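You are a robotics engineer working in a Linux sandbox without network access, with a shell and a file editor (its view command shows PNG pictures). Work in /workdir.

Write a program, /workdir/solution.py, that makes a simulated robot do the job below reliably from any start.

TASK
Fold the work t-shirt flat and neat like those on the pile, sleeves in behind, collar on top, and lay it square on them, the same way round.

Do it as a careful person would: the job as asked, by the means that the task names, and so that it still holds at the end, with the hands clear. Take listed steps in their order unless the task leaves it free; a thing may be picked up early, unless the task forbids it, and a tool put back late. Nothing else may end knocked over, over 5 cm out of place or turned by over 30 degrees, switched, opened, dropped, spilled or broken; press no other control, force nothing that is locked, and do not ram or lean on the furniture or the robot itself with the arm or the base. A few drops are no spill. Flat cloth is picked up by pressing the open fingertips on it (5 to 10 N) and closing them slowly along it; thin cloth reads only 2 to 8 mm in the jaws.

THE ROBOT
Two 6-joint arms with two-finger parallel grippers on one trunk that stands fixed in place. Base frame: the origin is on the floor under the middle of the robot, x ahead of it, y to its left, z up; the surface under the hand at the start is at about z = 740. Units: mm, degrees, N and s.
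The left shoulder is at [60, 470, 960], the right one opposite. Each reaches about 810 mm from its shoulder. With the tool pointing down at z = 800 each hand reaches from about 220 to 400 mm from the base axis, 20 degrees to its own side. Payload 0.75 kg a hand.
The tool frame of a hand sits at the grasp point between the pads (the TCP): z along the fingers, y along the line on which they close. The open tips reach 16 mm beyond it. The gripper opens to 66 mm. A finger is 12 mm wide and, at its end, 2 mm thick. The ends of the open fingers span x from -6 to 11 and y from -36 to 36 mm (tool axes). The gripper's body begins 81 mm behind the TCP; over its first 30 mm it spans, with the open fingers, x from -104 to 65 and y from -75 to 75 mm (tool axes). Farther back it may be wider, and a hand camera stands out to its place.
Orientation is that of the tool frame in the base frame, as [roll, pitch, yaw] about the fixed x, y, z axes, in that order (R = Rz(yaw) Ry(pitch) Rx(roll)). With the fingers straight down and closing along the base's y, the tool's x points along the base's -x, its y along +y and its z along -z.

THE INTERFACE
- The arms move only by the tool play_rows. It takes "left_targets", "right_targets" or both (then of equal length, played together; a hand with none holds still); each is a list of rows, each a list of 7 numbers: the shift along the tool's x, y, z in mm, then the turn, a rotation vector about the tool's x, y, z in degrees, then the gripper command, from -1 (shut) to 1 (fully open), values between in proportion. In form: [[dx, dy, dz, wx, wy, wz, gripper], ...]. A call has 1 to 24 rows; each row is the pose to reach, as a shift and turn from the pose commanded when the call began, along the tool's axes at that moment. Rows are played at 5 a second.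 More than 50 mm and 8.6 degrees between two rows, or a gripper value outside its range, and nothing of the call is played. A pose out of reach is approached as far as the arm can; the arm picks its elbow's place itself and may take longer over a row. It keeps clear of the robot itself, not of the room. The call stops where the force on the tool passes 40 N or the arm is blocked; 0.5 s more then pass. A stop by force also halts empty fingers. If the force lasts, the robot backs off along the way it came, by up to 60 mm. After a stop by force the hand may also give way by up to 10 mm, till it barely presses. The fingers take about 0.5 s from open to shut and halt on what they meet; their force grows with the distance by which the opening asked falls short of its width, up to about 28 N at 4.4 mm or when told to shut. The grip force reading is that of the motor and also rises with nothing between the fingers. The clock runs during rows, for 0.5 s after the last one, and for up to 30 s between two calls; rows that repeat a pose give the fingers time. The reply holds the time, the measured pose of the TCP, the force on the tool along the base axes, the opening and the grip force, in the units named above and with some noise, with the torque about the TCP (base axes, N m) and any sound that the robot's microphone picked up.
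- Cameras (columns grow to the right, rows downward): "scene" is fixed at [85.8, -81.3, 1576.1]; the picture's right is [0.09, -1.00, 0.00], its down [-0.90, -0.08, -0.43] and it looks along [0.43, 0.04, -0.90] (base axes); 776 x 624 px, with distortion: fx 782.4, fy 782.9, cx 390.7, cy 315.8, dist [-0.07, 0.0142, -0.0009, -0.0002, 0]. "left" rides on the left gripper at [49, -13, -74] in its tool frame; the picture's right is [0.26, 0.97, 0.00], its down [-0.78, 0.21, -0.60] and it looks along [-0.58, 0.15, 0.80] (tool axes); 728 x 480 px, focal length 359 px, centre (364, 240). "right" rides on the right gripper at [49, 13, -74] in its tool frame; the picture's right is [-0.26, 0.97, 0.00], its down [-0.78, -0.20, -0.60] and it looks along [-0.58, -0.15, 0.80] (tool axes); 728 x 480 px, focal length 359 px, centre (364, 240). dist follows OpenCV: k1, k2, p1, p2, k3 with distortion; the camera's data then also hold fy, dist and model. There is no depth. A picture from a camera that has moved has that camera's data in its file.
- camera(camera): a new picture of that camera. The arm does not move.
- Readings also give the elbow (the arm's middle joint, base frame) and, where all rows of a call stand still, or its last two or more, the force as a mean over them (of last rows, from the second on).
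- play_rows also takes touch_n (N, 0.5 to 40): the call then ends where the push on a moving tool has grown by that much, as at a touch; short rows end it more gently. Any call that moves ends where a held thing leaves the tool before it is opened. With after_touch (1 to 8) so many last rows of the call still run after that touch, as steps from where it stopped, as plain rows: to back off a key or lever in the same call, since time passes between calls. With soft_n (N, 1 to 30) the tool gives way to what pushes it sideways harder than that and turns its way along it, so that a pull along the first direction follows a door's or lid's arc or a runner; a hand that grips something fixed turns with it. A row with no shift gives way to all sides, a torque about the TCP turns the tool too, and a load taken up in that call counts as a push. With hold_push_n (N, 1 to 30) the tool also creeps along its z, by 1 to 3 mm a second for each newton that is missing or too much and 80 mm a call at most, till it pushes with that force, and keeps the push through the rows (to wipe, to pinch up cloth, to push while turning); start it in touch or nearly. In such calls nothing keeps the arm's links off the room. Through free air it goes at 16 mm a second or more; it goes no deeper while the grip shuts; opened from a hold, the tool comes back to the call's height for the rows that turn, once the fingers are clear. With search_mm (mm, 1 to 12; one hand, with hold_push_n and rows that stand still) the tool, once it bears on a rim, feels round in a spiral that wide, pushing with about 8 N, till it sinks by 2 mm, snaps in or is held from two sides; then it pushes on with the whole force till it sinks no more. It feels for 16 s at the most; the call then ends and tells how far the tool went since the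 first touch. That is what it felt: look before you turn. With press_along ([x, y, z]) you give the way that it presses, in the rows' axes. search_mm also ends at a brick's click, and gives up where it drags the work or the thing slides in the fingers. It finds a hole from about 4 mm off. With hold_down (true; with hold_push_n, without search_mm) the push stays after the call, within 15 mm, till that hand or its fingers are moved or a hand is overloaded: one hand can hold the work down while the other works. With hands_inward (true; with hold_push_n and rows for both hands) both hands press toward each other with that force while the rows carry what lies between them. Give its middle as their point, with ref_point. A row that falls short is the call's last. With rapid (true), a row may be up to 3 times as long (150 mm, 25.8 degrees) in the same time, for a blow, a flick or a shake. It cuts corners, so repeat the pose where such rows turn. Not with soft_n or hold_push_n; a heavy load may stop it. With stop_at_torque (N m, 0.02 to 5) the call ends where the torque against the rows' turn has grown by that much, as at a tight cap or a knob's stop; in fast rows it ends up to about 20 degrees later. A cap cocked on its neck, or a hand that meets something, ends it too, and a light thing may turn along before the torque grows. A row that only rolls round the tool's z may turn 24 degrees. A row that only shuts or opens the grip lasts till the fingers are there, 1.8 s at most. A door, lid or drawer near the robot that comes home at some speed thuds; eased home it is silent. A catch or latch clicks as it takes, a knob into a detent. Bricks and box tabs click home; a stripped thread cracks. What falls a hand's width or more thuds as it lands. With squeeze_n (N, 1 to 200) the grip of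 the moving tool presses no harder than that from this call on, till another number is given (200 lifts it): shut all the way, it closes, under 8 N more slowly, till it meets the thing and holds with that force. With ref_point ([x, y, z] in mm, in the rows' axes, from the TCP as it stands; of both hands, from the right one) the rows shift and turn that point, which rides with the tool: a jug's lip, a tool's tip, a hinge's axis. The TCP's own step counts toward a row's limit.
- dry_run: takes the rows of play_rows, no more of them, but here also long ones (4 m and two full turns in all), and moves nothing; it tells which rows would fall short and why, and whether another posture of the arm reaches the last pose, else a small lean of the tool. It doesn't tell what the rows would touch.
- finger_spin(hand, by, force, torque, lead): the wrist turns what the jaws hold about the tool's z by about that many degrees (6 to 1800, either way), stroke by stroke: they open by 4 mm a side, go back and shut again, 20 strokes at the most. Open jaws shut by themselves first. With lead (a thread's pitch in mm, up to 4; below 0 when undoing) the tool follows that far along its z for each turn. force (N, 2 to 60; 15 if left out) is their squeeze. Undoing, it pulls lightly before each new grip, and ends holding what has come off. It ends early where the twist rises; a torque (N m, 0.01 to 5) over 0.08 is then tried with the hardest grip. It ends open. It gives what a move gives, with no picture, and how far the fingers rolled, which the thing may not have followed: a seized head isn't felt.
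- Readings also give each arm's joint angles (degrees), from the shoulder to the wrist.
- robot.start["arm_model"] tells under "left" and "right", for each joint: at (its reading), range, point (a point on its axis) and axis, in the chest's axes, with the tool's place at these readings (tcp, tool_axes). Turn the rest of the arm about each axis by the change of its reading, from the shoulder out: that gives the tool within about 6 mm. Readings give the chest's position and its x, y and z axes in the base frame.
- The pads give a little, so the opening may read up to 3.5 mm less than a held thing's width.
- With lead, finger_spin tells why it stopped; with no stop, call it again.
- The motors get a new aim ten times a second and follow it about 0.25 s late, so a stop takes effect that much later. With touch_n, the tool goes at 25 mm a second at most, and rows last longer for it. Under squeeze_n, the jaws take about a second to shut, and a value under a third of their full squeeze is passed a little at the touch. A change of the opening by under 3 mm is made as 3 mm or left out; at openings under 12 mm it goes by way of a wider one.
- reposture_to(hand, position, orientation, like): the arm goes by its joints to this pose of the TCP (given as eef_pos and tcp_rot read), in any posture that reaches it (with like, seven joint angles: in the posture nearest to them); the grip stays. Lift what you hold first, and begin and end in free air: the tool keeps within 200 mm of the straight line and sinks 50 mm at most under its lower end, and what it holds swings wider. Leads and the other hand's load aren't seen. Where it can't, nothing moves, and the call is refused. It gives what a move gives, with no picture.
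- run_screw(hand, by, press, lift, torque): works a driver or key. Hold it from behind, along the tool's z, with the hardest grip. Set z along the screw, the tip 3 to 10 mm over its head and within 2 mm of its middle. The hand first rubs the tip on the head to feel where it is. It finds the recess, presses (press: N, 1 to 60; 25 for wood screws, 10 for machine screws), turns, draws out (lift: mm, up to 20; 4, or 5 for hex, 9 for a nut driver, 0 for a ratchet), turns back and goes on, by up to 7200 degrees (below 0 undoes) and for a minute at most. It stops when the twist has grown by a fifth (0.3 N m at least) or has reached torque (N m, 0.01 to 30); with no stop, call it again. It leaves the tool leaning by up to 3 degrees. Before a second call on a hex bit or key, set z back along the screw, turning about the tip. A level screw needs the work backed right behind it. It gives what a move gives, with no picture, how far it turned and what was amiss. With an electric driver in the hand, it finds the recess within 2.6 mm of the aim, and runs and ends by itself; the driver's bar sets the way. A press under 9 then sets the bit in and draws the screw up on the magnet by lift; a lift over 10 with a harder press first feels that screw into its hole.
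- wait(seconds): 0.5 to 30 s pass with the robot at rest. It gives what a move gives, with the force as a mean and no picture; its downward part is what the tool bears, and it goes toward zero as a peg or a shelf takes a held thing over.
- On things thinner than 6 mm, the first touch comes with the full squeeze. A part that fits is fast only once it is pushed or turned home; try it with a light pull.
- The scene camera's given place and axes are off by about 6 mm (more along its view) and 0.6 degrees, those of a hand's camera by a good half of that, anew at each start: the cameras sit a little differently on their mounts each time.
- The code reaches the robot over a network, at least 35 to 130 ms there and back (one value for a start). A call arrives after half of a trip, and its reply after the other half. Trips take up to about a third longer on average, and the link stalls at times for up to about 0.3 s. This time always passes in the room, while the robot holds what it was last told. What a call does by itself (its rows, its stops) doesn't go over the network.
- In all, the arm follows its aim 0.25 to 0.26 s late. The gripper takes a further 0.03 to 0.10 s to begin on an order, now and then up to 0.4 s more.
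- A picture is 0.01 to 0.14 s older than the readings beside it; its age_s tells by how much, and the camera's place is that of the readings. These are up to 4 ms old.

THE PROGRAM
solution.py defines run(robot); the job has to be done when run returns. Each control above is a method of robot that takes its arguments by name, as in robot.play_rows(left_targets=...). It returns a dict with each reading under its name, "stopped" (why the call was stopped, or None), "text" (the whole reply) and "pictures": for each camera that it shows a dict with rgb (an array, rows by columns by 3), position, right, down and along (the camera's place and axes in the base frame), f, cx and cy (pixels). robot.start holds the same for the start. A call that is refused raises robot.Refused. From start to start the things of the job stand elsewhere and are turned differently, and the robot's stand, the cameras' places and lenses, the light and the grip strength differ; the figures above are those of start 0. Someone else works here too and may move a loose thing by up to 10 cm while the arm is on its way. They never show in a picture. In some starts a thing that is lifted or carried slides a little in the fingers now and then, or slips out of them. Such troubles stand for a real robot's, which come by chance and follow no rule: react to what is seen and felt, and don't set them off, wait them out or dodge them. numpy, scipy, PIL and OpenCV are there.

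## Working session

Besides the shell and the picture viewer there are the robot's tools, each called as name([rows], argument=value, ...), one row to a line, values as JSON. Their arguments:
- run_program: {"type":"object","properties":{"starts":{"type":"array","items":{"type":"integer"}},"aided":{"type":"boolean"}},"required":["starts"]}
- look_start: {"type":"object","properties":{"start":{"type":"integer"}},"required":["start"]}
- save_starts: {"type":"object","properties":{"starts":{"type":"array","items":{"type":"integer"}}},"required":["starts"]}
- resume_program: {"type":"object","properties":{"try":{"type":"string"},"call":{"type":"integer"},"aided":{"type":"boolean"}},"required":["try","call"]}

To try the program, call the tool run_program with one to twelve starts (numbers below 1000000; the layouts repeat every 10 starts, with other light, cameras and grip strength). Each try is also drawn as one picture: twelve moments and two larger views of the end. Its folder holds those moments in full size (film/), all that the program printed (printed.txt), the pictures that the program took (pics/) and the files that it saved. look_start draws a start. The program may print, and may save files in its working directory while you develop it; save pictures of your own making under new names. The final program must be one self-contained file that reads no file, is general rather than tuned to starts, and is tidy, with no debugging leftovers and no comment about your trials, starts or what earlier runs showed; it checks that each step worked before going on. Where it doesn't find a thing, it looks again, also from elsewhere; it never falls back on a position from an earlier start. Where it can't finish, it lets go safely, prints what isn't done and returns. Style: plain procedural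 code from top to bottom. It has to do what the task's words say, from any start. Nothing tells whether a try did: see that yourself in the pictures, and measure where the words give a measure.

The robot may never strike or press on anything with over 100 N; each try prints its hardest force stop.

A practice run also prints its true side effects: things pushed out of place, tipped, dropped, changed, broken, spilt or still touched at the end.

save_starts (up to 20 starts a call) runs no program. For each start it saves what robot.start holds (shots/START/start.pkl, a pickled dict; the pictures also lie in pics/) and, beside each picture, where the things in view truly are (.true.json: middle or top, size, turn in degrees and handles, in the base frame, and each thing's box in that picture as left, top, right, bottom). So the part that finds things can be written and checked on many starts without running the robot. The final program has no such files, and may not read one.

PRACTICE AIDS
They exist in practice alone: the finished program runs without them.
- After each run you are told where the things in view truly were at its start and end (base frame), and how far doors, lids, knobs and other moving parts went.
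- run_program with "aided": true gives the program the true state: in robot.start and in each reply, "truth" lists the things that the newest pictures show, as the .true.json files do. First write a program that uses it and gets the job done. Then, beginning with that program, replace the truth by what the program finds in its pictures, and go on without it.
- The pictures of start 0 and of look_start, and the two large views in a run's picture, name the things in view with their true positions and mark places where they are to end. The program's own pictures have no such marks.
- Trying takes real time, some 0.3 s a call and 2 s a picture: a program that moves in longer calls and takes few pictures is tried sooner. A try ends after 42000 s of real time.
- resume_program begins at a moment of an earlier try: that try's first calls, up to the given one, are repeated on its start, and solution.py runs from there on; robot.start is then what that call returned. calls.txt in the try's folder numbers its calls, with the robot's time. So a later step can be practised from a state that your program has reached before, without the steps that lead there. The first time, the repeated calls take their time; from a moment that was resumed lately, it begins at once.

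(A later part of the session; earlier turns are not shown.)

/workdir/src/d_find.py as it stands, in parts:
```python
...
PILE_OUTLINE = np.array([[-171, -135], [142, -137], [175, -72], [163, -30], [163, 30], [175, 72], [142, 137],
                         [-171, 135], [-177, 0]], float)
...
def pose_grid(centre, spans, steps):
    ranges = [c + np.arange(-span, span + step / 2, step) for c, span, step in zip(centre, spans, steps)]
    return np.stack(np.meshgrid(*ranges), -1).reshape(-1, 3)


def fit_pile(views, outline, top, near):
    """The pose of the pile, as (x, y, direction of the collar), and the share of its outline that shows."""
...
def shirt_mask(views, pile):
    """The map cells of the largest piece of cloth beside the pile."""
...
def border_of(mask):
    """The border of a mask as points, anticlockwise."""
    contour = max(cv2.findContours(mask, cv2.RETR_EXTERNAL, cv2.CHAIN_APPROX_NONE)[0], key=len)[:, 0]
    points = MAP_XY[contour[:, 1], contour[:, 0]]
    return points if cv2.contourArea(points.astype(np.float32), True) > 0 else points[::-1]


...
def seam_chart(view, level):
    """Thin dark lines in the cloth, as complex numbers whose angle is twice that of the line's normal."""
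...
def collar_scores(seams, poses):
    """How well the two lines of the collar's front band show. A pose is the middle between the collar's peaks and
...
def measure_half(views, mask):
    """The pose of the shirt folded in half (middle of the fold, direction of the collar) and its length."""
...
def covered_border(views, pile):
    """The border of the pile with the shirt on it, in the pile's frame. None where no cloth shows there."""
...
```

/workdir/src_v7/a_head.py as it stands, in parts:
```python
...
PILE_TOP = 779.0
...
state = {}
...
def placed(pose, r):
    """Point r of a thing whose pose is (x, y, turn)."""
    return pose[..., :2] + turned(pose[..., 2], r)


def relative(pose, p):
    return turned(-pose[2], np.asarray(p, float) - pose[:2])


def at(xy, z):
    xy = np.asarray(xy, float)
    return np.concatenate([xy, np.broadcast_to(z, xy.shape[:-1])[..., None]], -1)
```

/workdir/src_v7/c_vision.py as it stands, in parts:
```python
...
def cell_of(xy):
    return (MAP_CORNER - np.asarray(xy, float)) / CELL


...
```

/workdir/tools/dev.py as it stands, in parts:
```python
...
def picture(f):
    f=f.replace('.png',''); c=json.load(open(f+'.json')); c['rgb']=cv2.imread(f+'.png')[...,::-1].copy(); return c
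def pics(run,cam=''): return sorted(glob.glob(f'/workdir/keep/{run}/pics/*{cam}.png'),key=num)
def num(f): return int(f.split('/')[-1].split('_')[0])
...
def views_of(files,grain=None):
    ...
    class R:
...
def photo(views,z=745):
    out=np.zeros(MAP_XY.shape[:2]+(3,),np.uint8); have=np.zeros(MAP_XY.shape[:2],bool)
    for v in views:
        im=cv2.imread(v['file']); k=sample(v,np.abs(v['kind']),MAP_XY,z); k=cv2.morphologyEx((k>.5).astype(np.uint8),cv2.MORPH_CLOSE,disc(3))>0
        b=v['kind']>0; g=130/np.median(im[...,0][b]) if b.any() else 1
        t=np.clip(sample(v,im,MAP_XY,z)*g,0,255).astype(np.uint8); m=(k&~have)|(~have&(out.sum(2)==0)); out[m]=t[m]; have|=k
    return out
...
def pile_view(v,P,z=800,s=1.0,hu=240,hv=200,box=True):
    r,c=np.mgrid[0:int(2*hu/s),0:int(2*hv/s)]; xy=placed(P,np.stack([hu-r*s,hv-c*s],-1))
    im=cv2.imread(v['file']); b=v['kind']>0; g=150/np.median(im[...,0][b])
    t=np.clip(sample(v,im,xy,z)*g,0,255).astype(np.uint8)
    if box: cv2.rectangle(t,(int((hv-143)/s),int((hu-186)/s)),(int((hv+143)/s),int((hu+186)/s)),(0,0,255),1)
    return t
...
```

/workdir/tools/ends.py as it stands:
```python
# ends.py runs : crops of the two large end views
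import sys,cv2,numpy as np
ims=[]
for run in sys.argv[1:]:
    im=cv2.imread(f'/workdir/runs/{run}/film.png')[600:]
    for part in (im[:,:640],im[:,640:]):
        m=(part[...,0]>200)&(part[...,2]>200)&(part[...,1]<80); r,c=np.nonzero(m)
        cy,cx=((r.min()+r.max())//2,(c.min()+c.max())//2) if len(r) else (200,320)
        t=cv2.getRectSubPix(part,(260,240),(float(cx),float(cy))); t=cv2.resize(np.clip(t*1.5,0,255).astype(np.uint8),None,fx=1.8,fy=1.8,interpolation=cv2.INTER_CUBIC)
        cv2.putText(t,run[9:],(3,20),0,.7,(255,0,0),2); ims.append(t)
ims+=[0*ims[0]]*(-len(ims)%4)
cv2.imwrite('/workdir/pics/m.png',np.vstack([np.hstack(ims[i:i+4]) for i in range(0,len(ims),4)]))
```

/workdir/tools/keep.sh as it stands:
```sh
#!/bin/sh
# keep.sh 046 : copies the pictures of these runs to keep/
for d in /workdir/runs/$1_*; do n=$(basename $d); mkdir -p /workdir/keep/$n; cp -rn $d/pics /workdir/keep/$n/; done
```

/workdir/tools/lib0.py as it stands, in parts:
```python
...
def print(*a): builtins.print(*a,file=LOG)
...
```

run_program(starts=[144,145,146,147,148,149,150,151,152,153], aided=false)

```text
start 144: the program ran to its end; ended at 372 s after 201 calls; force stops 0; side effects: none; picture: runs/062_start144/film.png
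truly, at the start (base frame, mm): work t-shirt middle [444.0, 129.0, 782.0], its own corners (two of the hem, then the upper outer ends) [[434.0, 191.0, 742.0], [358.0, 159.0, 741.0], [460.0, 59.0, 741.0], [382.0, 270.0, 741.0]], the middle of its top edge [471.0, 125.0, 748.0], 13% lying open; folded work shirt middle [452.0, -245.0, 769.0], turned -80.0 degrees; folded work shirt middle [457.0, -244.0, 749.0], turned -82.0 degrees
truly, at the end (base frame, mm): work t-shirt middle [439.0, -241.0, 790.0], its own corners (two of the hem, then the upper outer ends) [[594.0, -191.0, 781.0], [584.0, -261.0, 781.0], [500.0, -190.0, 780.0], [454.0, -270.0, 788.0]], the middle of its top edge [622.0, -257.0, 781.0], 29% lying open

start 145: the program ran to its end; ended at 327 s after 177 calls; force stops 0; side effects: none; picture: runs/062_start145/film.png
truly, at the start (base frame, mm): work t-shirt middle [418.0, -7.0, 782.0], its own corners (two of the hem, then the upper outer ends) [[408.0, 55.0, 742.0], [332.0, 23.0, 741.0], [435.0, -77.0, 741.0], [355.0, 133.0, 741.0]], the middle of its top edge [445.0, -11.0, 748.0], 13% lying open
truly, at the end (base frame, mm): work t-shirt middle [364.0, -498.0, 790.0], its own corners (two of the hem, then the upper outer ends) [[521.0, -426.0, 781.0], [506.0, -493.0, 781.0], [394.0, -416.0, 780.0], [407.0, -535.0, 788.0]], the middle of its top edge [546.0, -501.0, 781.0], 28% lying open

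start 146: the program ran to its end; ended at 329 s after 182 calls; force stops 0; side effects: none; picture: runs/062_start146/film.png
truly, at the start (base frame, mm): work t-shirt middle [414.0, -26.0, 782.0], its own corners (two of the hem, then the upper outer ends) [[418.0, 37.0, 742.0], [336.0, 22.0, 741.0], [415.0, -99.0, 741.0], [384.0, 124.0, 741.0]], the middle of its top edge [440.0, -36.0, 746.0], 13% lying open; folded work shirt middle [403.0, -433.0, 769.0], turned -98.0 degrees; folded work shirt middle [407.0, -444.0, 749.0], turned -101.0 degrees
truly, at the end (base frame, mm): work t-shirt middle [379.0, -423.0, 789.0], its own corners (two of the hem, then the upper outer ends) [[523.0, -384.0, 781.0], [511.0, -443.0, 781.0], [425.0, -359.0, 780.0], [445.0, -462.0, 790.0]], the middle of its top edge [565.0, -442.0, 781.0], 29% lying open

start 147: the program ran to its end; ended at 331 s after 185 calls; force stops 0; side effects: none; picture: runs/062_start147/film.png
truly, at the start (base frame, mm): work t-shirt middle [376.0, 81.0, 782.0], its own corners (two of the hem, then the upper outer ends) [[364.0, 143.0, 742.0], [289.0, 108.0, 741.0], [395.0, 11.0, 741.0], [310.0, 219.0, 741.0]], the middle of its top edge [404.0, 78.0, 748.0], 13% lying open; folded work shirt middle [405.0, -367.0, 769.0], turned -103.0 degrees; folded work shirt middle [407.0, -373.0, 749.0], turned -105.0 degrees
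truly, at the end (base frame, mm): work t-shirt middle [393.0, -356.0, 790.0], its own corners (two of the hem, then the upper outer ends) [[540.0, -344.0, 781.0], [545.0, -424.0, 780.0], [455.0, -292.0, 780.0], [424.0, -405.0, 790.0]], the middle of its top edge [563.0, -413.0, 785.0], 28% lying open

start 148: the program ran to its end; ended at 1725 s after 963 calls; force stops 0; side effects: none; picture: runs/062_start148/film.png
truly, at the start (base frame, mm): work t-shirt middle [394.0, -4.0, 782.0], its own corners (two of the hem, then the upper outer ends) [[388.0, 59.0, 742.0], [310.0, 31.0, 741.0], [407.0, -75.0, 741.0], [340.0, 140.0, 741.0]], the middle of its top edge [421.0, -9.0, 748.0], 13% lying open; folded work shirt middle [411.0, -416.0, 769.0], turned -78.0 degrees; folded work shirt middle [416.0, -417.0, 749.0], turned -81.0 degrees
truly, at the end (base frame, mm): work t-shirt middle [371.0, -423.0, 791.0], its own corners (two of the hem, then the upper outer ends) [[532.0, -332.0, 781.0], [506.0, -423.0, 780.0], [392.0, -361.0, 780.0], [398.0, -449.0, 788.0]], the middle of its top edge [546.0, -395.0, 783.0], 27% lying open

start 149: the program ran to its end; ended at 322 s after 176 calls; force stops 0; side effects: none; picture: runs/062_start149/film.png
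truly, at the start (base frame, mm): work t-shirt middle [478.0, 14.0, 782.0], its own corners (two of the hem, then the upper outer ends) [[463.0, 76.0, 742.0], [390.0, 38.0, 741.0], [499.0, -55.0, 741.0], [406.0, 150.0, 741.0]], the middle of its top edge [505.0, 12.0, 748.0], 13% lying open; folded work shirt middle [455.0, -424.0, 769.0], turned -100.0 degrees; folded work shirt middle [458.0, -433.0, 749.0], turned -103.0 degrees
truly, at the end (base frame, mm): work t-shirt middle [443.0, -433.0, 789.0], its own corners (two of the hem, then the upper outer ends) [[620.0, -413.0, 781.0], [589.0, -482.0, 781.0], [519.0, -381.0, 780.0], [456.0, -476.0, 788.0]], the middle of its top edge [610.0, -487.0, 781.0], 28% lying open

start 150: the program ran to its end; ended at 335 s after 196 calls; force stops 0; side effects: none; picture: runs/062_start150/film.png
truly, at the start (base frame, mm): work t-shirt middle [479.0, -78.0, 782.0], its own corners (two of the hem, then the upper outer ends) [[448.0, -23.0, 742.0], [388.0, -80.0, 741.0], [519.0, -138.0, 741.0], [373.0, 32.0, 741.0]], the middle of its top edge [506.0, -73.0, 748.0], 13% lying open; folded work shirt middle [501.0, -427.0, 769.0], turned -69.0 degrees; folded work shirt middle [505.0, -438.0, 749.0], turned -71.0 degrees
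truly, at the end (base frame, mm): work t-shirt middle [476.0, -435.0, 790.0], its own corners (two of the hem, then the upper outer ends) [[588.0, -318.0, 781.0], [591.0, -396.0, 783.0], [528.0, -347.0, 780.0], [510.0, -453.0, 793.0]], the middle of its top edge [654.0, -376.0, 781.0], 29% lying open

start 151: the program ran to its end; ended at 604 s after 338 calls; force stops 0; side effects: none; picture: runs/062_start151/film.png
truly, at the start (base frame, mm): work t-shirt middle [374.0, 172.0, 782.0], its own corners (two of the hem, then the upper outer ends) [[331.0, 218.0, 742.0], [286.0, 149.0, 741.0], [427.0, 123.0, 741.0], [245.0, 254.0, 741.0]], the middle of its top edge [399.0, 183.0, 748.0], 13% lying open; folded work shirt middle [399.0, -268.0, 769.0], turned -80.0 degrees; folded work shirt middle [404.0, -267.0, 749.0], turned -83.0 degrees
truly, at the end (base frame, mm): work t-shirt middle [368.0, -289.0, 790.0], its own corners (two of the hem, then the upper outer ends) [[515.0, -223.0, 781.0], [478.0, -297.0, 780.0], [386.0, -221.0, 780.0], [442.0, -317.0, 789.0]], the middle of its top edge [555.0, -287.0, 781.0], 29% lying open

start 152: the program ran to its end; ended at 350 s after 196 calls; force stops 0; side effects: none; picture: runs/062_start152/film.png
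truly, at the start (base frame, mm): work t-shirt middle [353.0, 138.0, 782.0], its own corners (two of the hem, then the upper outer ends) [[338.0, 199.0, 742.0], [265.0, 161.0, 741.0], [375.0, 69.0, 741.0], [280.0, 273.0, 741.0]], the middle of its top edge [380.0, 136.0, 748.0], 13% lying open; folded work shirt middle [399.0, -308.0, 769.0], turned -74.0 degrees; folded work shirt middle [404.0, -314.0, 749.0], turned -76.0 degrees
truly, at the end (base frame, mm): work t-shirt middle [400.0, -316.0, 790.0], its own corners (two of the hem, then the upper outer ends) [[521.0, -228.0, 781.0], [568.0, -307.0, 781.0], [487.0, -236.0, 780.0], [410.0, -348.0, 799.0]], the middle of its top edge [574.0, -279.0, 781.0], 28% lying open

start 153: the program ran to its end; ended at 370 s after 213 calls; force stops 0; side effects: none; picture: runs/062_start153/film.png
truly, at the start (base frame, mm): work t-shirt middle [439.0, -140.0, 782.0], its own corners (two of the hem, then the upper outer ends) [[433.0, -77.0, 742.0], [355.0, -103.0, 741.0], [450.0, -211.0, 741.0], [388.0, 5.0, 741.0]], the middle of its top edge [466.0, -146.0, 748.0], 13% lying open; folded work shirt middle [491.0, -438.0, 769.0], turned -102.0 degrees; folded work shirt middle [493.0, -444.0, 749.0], turned -105.0 degrees
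truly, at the end (base frame, mm): work t-shirt middle [463.0, -433.0, 789.0], its own corners (two of the hem, then the upper outer ends) [[613.0, -439.0, 782.0], [570.0, -514.0, 781.0], [500.0, -401.0, 780.0], [533.0, -499.0, 790.0]], the middle of its top edge [637.0, -488.0, 781.0], 29% lying open
```

```bash
cd /workdir; tools/keep.sh 062; cat runs/062*/printed.txt; python3 tools/measure.py $(cd runs; ls -d 062*) | sort; cp pics/m.png pics/m1.png; python3 tools/ends.py $(cd runs; ls -d 062*)
```

```text
062_start144 half 351 u (-185, 175) v (-147, 138) size [361 286] v front (-147, 138) mid (-145, 135) rear (-139, 137) pile [ 436. -300.  -54.]
062_start145 half 357 u (-192, 175) v (-142, 137) size [367 279] v front (-142, 137) mid (-140, 134) rear (-140, 134) pile [ 438. -310.  -56.]
062_start146 half 369 u (-193, 177) v (-144, 140) size [370 285] v front (-143, 136) mid (-144, 137) rear (-139, 140) pile [ 454. -292.  -44.]
062_start147 half 358 u (-179, 173) v (-137, 145) size [352 282] v front (-137, 138) mid (-137, 139) rear (-135, 145) pile [ 462. -294.  -43.]
062_start148 half 355 u (-191, 174) v (-141, 150) size [366 292] v front (-141, 139) mid (-141, 142) rear (-140, 150) pile [ 444. -318.  -54.]
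062_start149 half 344 u (-177, 174) v (-138, 143) size [352 281] v front (-138, 140) mid (-137, 140) rear (-137, 143) pile [ 462. -312.  -60.]
062_start150 half 371 u (-192, 182) v (-146, 142) size [375 289] v front (-146, 142) mid (-140, 137) rear (-138, 136) pile [ 438. -306.  -56.]
062_start151 half 361 u (-208, 186) v (-149, 149) size [395 299] v front (-149, 139) mid (-143, 142) rear (-144, 149) pile [ 434. -336.  -54.]
062_start152 half 364 u (-181, 195) v (-143, 146) size [377 289] v front (-142, 142) mid (-141, 140) rear (-134, 146) pile [ 450. -310.  -48.]
062_start153 half 359 u (-203, 179) v (-152, 146) size [382 299] v front (-151, 132) mid (-147, 137) rear (-139, 146) pile [ 452. -334.  -56.]
```

View /workdir/pics/m1.png

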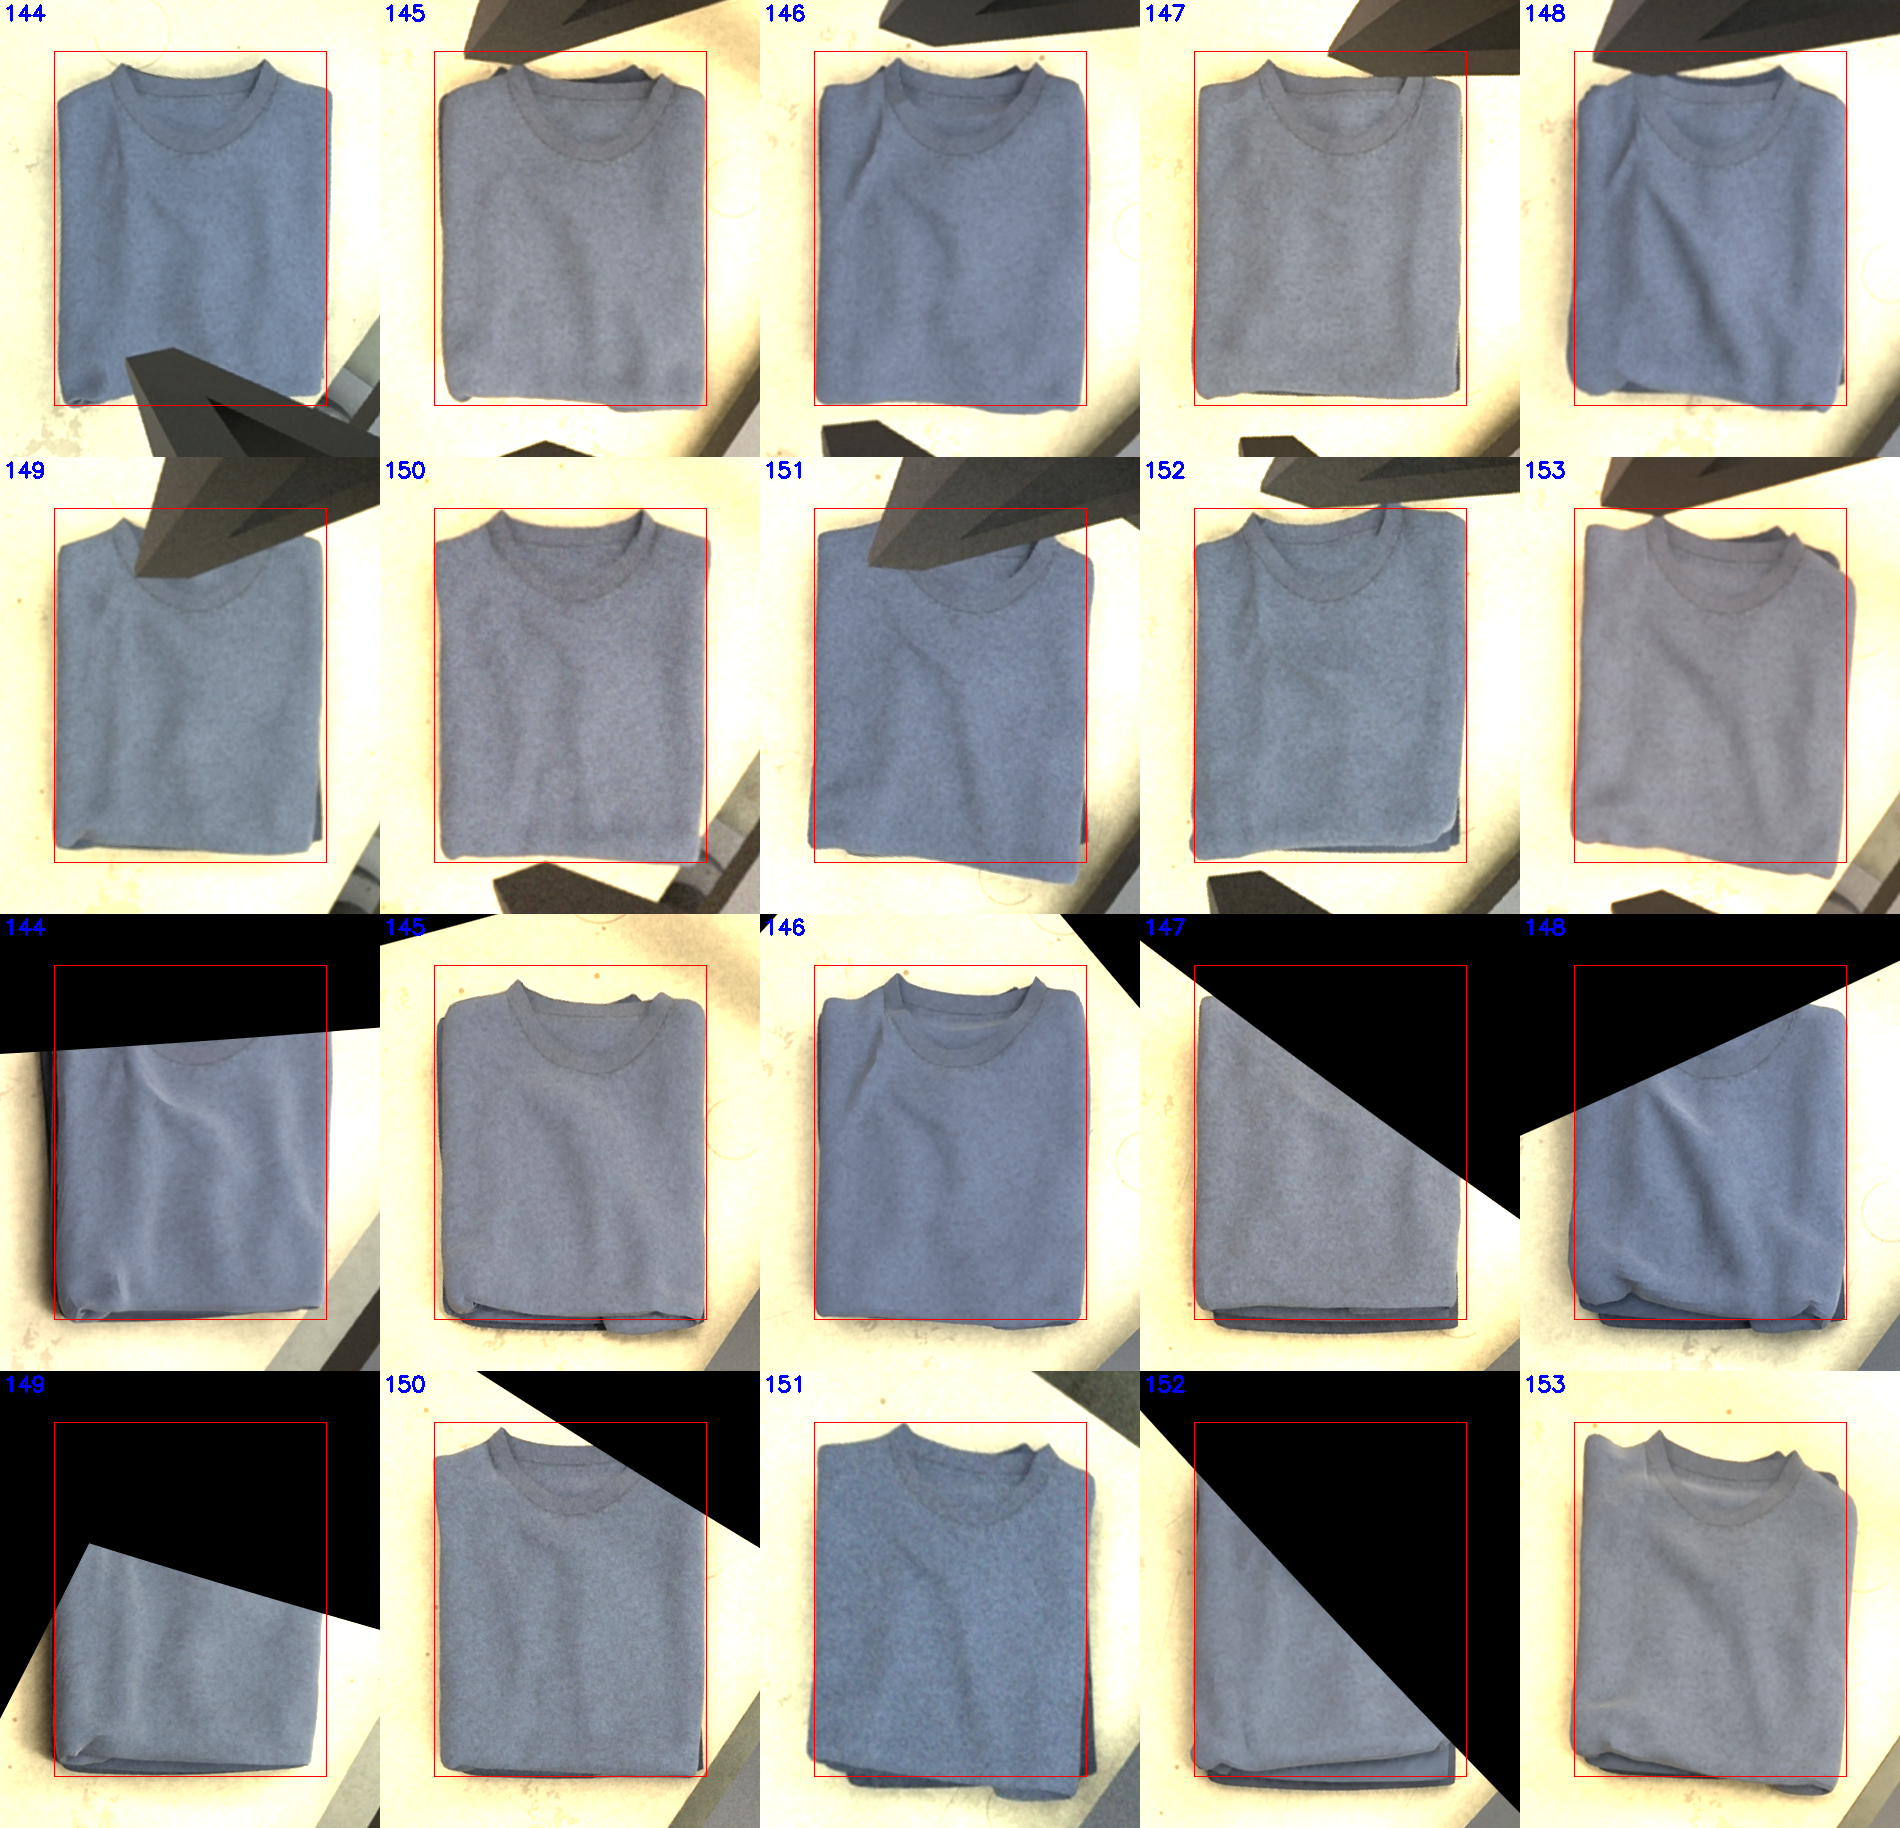

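View /workdir/pics/m.png

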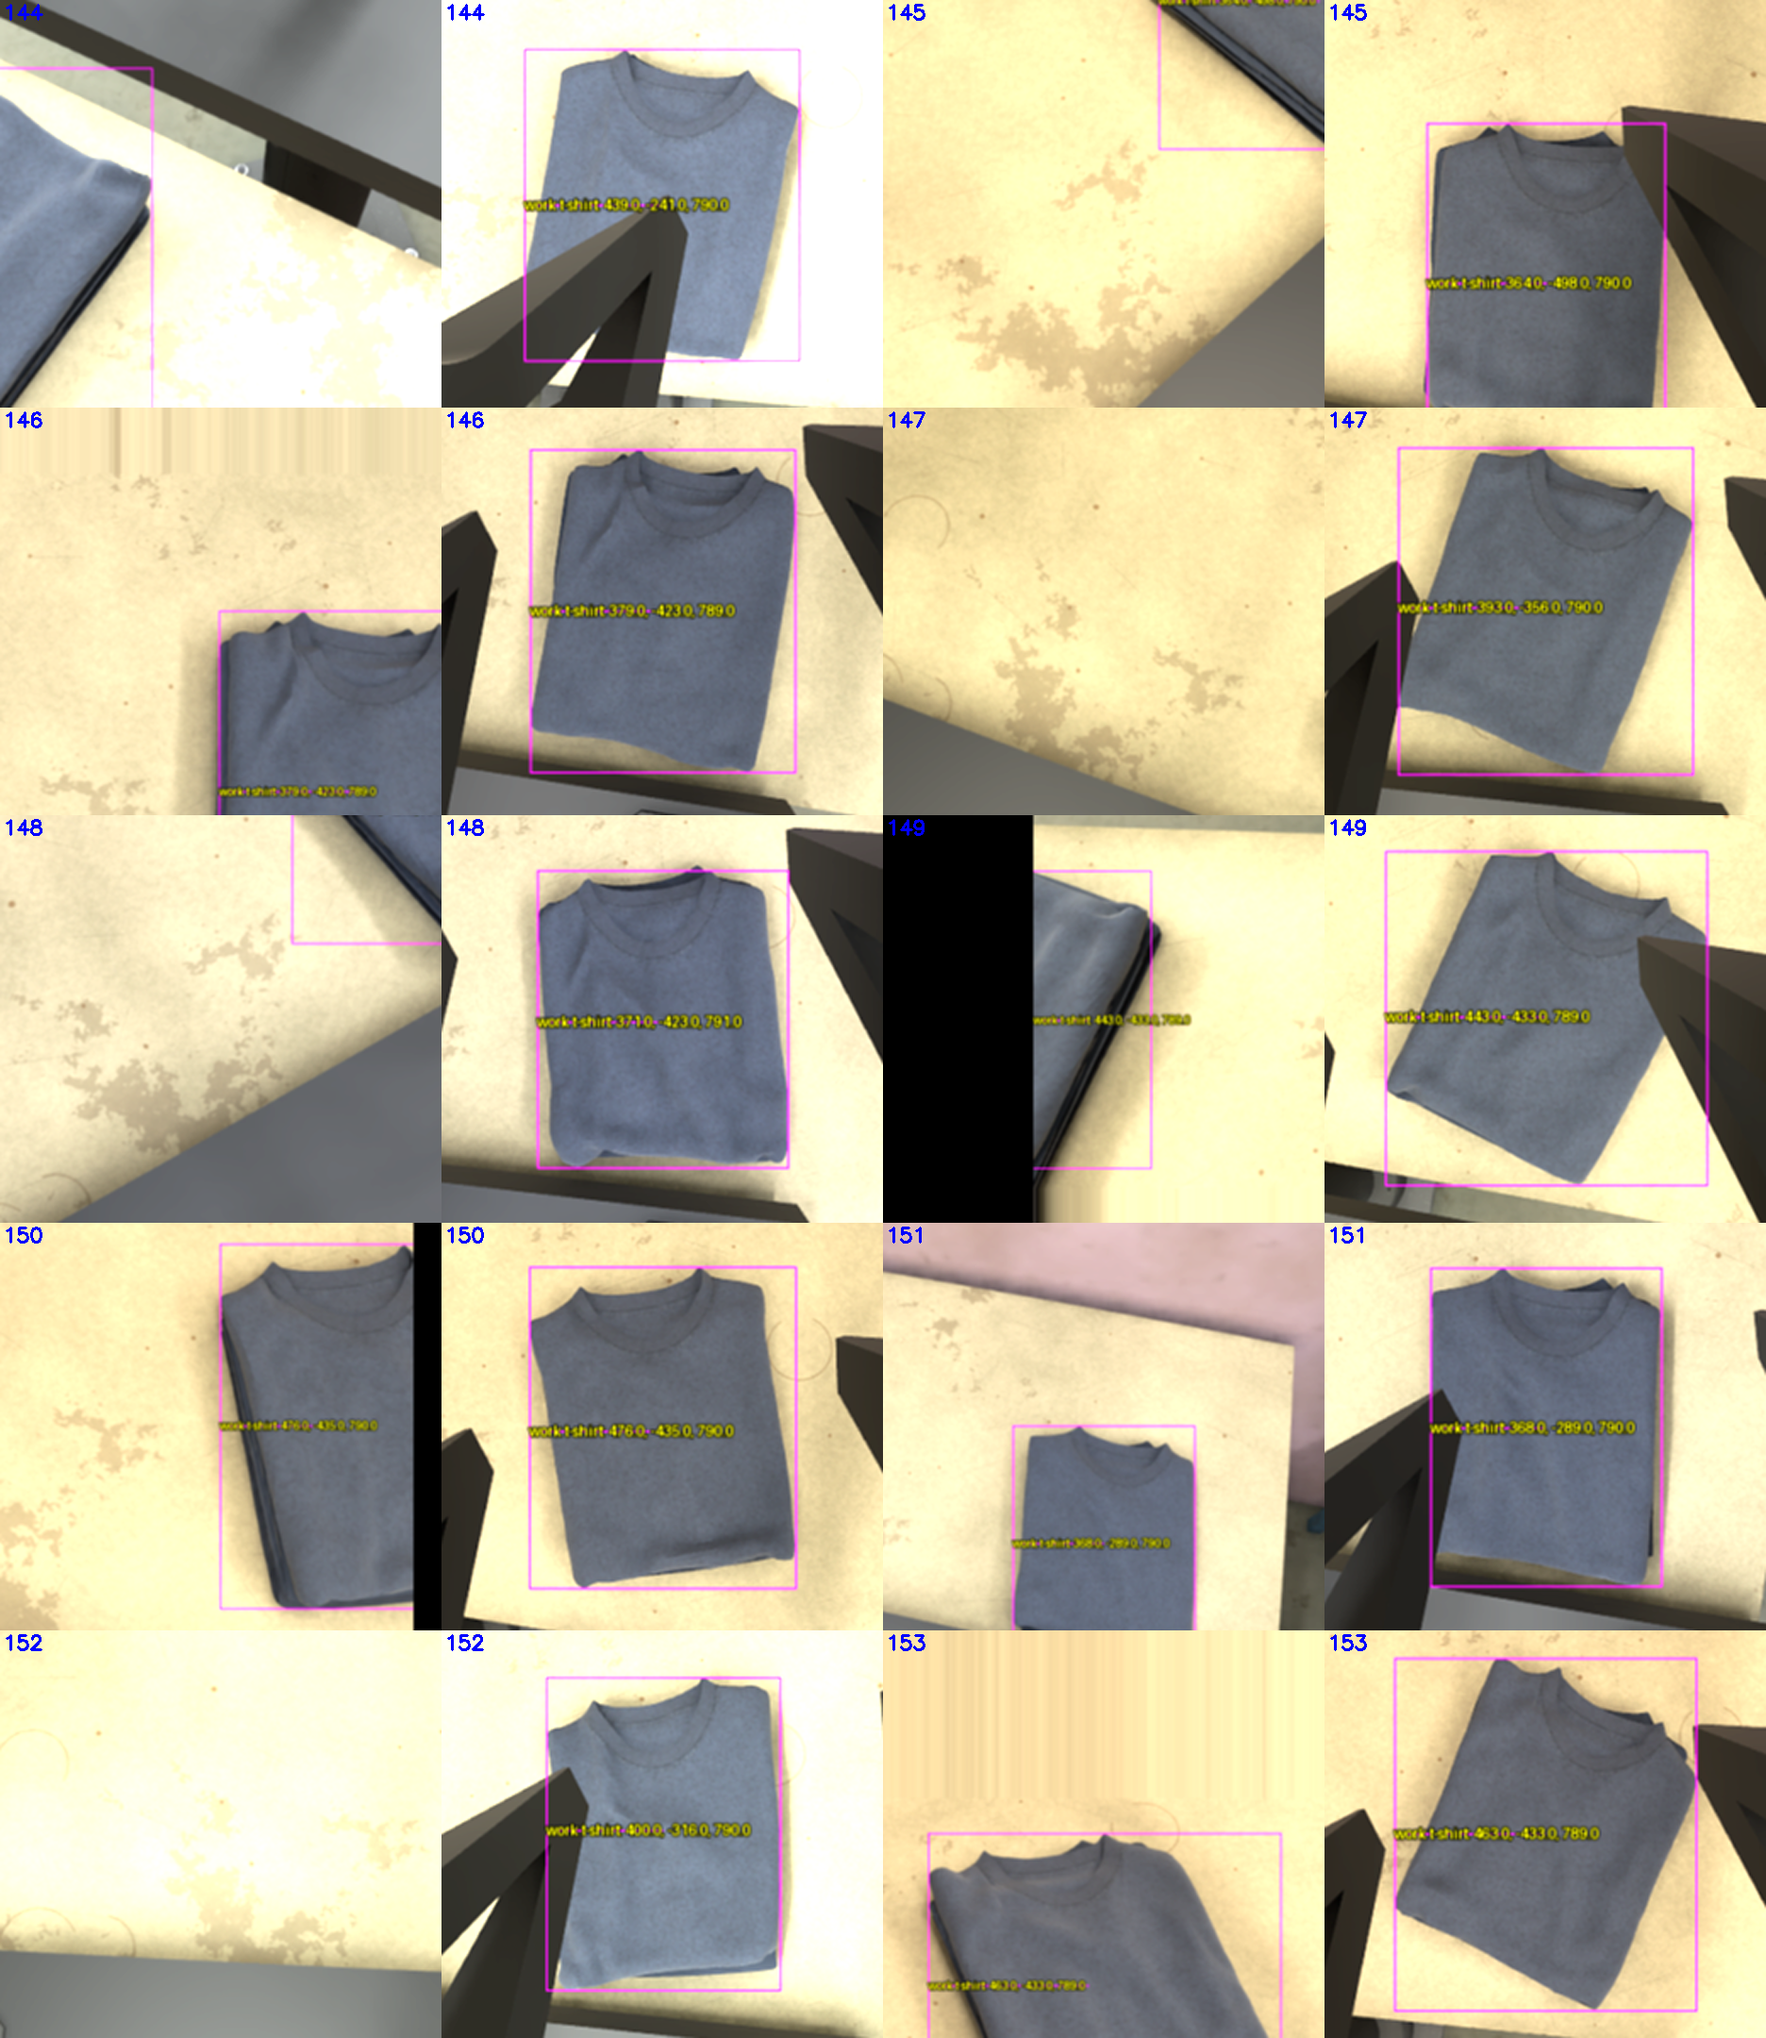

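```bash
cd /workdir; cat > tools/skews.py <<'E'
# skews.py runs : shear of the packet with what might explain it
exec(open('/workdir/tools/dev.py').read())
from multiprocessing import Pool
def one(run):
  try:
    global note
    F=pics(run); N={num(f):f for f in F if num(f)}; cam=lambda n:N.get(n,'_x.png')[:-4].split('_')[-1]
    checks=[n for n in N if cam(n)=='scene' and cam(n+1)=='right']
    last=checks[-1]; checks=[n for n in checks if n>last-12]
    see=max(n for n in N if n<checks[0] and cam(n)=='scene' and cam(n+2)=='right')
    views_of([N[n] for n in N if n<=4]+[N[n] for n in N if cam(n)=='scene' and see-150<n<=see]); g=state['grain']
    V=views_of([N[see+i] for i in range(3)]+[N[see+4]],g); P,s=fit_pile(V[:3],PILE_OUTLINE,PILE_TOP,np.array([440,-300,-50.]))
    L=[]; note=lambda *a:L.append(a); m=shirt_mask(V,P); half,length=measure_half(V,m); skew=L[-1][5]
    hb=relative(half,border_of(m))
    r,c=np.mgrid[0:230,0:380]; ph=photo(V); xy=cell_of(placed(half,np.stack([420-2*r,380-2*c],-1))).astype(np.float32); him=cv2.remap(ph,xy[...,1],xy[...,0],1)
    H=[]
    for n in [n for n in N if n>see+4][:4]:
        ok=views_of([N[n]],state['grain']); c=picture(N[n]); H.append((cam(n),bool(ok),np.array(c['position']),np.array([c[k] for k in ('right','down','along')]),state['change'][cam(n)].copy()))
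    W=views_of([N[n+i] for n in checks for i in (0,1)],state['grain']); R=[v for v in W if 'right' in v['file']]
    B=covered_border(R,P)
    poses=pose_grid((170,0,0),(32,28,12),(2,2,1.5)); w=at(placed(P,poses[:,:2]),P[2]+poses[:,2]); sc=sum(collar_scores(seam_chart(v,785),w) for v in R)
    return dict(run=run,P=P,half=half,length=length,skew=skew,hb=hb,H=H,B=B,collar=poses[sc.argmax()],him=him,im=pile_view(R[-1],P,792,s=2.08))
  except Exception as e: print(run,e)
pickle.dump([r for r in Pool(2).map(one,sys.argv[1:]) if r],open('/workdir/keep/skews.pk','wb'))
E
time python3 tools/skews.py $(cd runs; ls -d 059* 06[012]* | grep -v 121); python3 tools/plain.py 062_start148 7 0 1000 > /tmp/148.txt; grep -B1 "waist\|half\|collar \[" /tmp/148.txt | sed 's/np.float64//g'
```

```text
--- 76
waist [646.7   0.    3.8] [(338.0769026587278), (364.8088178117433)] 280.29464689831923 448.79330300414
--- 98
collar [ 221.   217.  -179.3] 0.4416713929407773
half [ 221.   217.  -179.3] length 396.0666182395777 skew 0.3362872413826494
--
--- 109
collar [ 221.   217.  -179.3] 0.43940160458387284
half [ 221.   217.  -179.3] length 395.9445344886566 skew 0.2889264604427808
--
--- 132
waist [688.8   0.    7.6] [(291.42504200347884), (410.00598735319784)] 279.3441385001012 429.7498067879456
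--
--- 169
waist [697.5   0.   -2.1] [(411.69402034308166), (330.5622564880927)] 306.01972633855144 459.63812240006655
--
--- 206
waist [709.4   0.    0.1] [(406.6999056162949), (357.6738119538633)] 317.0368502197682 455.9123257859203
--
--- 256
waist [681.6   0.    3.3] [(360.6362606586834), (410.0903625187138)] 318.5821515836912 444.3043199622541
--- 275
collar [ 241.   235.  -182.2] 0.3866929081290643
half [ 241.   235.  -182.2] length 375.14236679579466 skew -2.146118279243751
--- 322
collar [ 241.   235.  -182.2] 0.39210367100617755
half [ 241.   235.  -182.2] length 375.5094716444332 skew -2.076679350621532
--
--- 558
waist [689.8   0.  -10.7] [(414.2151846646741), (335.5711160473414)] 310.93991239705554 440.7821656747028
--
--- 600
collar [ 290.   461.  -186.8] 0.2606118354618076
half [ 290.   461.  -186.8] length 153.71787534340496 skew 0.41888569980443435
--
--- 799
waist [679.2   0.   -0.4] [(351.72774363198715), (352.5575440578476)] 281.2091368427898 447.1379694226655
--- 817
collar [ 262.   235.  -181.5] 0.16617649247997485
--
--- 827
collar [ 261.   236.  -182.3] 0.14029584298717301
--
--- 844
collar [ 228.   195.  -187.4] 0.2523234322487669
half [ 228.   195.  -187.4] length 221.67752659039238 skew 8.370746593413855
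--
--- 880
waist [700.5   0.   -2.8] [(394.4600715687189)] 323.00760238478216 453.398574598331
--- 901
collar [ 260.  228. -180.] 0.41752841797961127
half [ 260.  228. -180.] length 355.5262360850948 skew 0.8722167880938514
--- 937
collar [ 260.  228. -180.] 0.4145918600424996
half [ 260.  228. -180.] length 355.6319384850448 skew 0.8730313420722382
real	2m14.103s
user	3m46.843s
sys	0m21.805s
```

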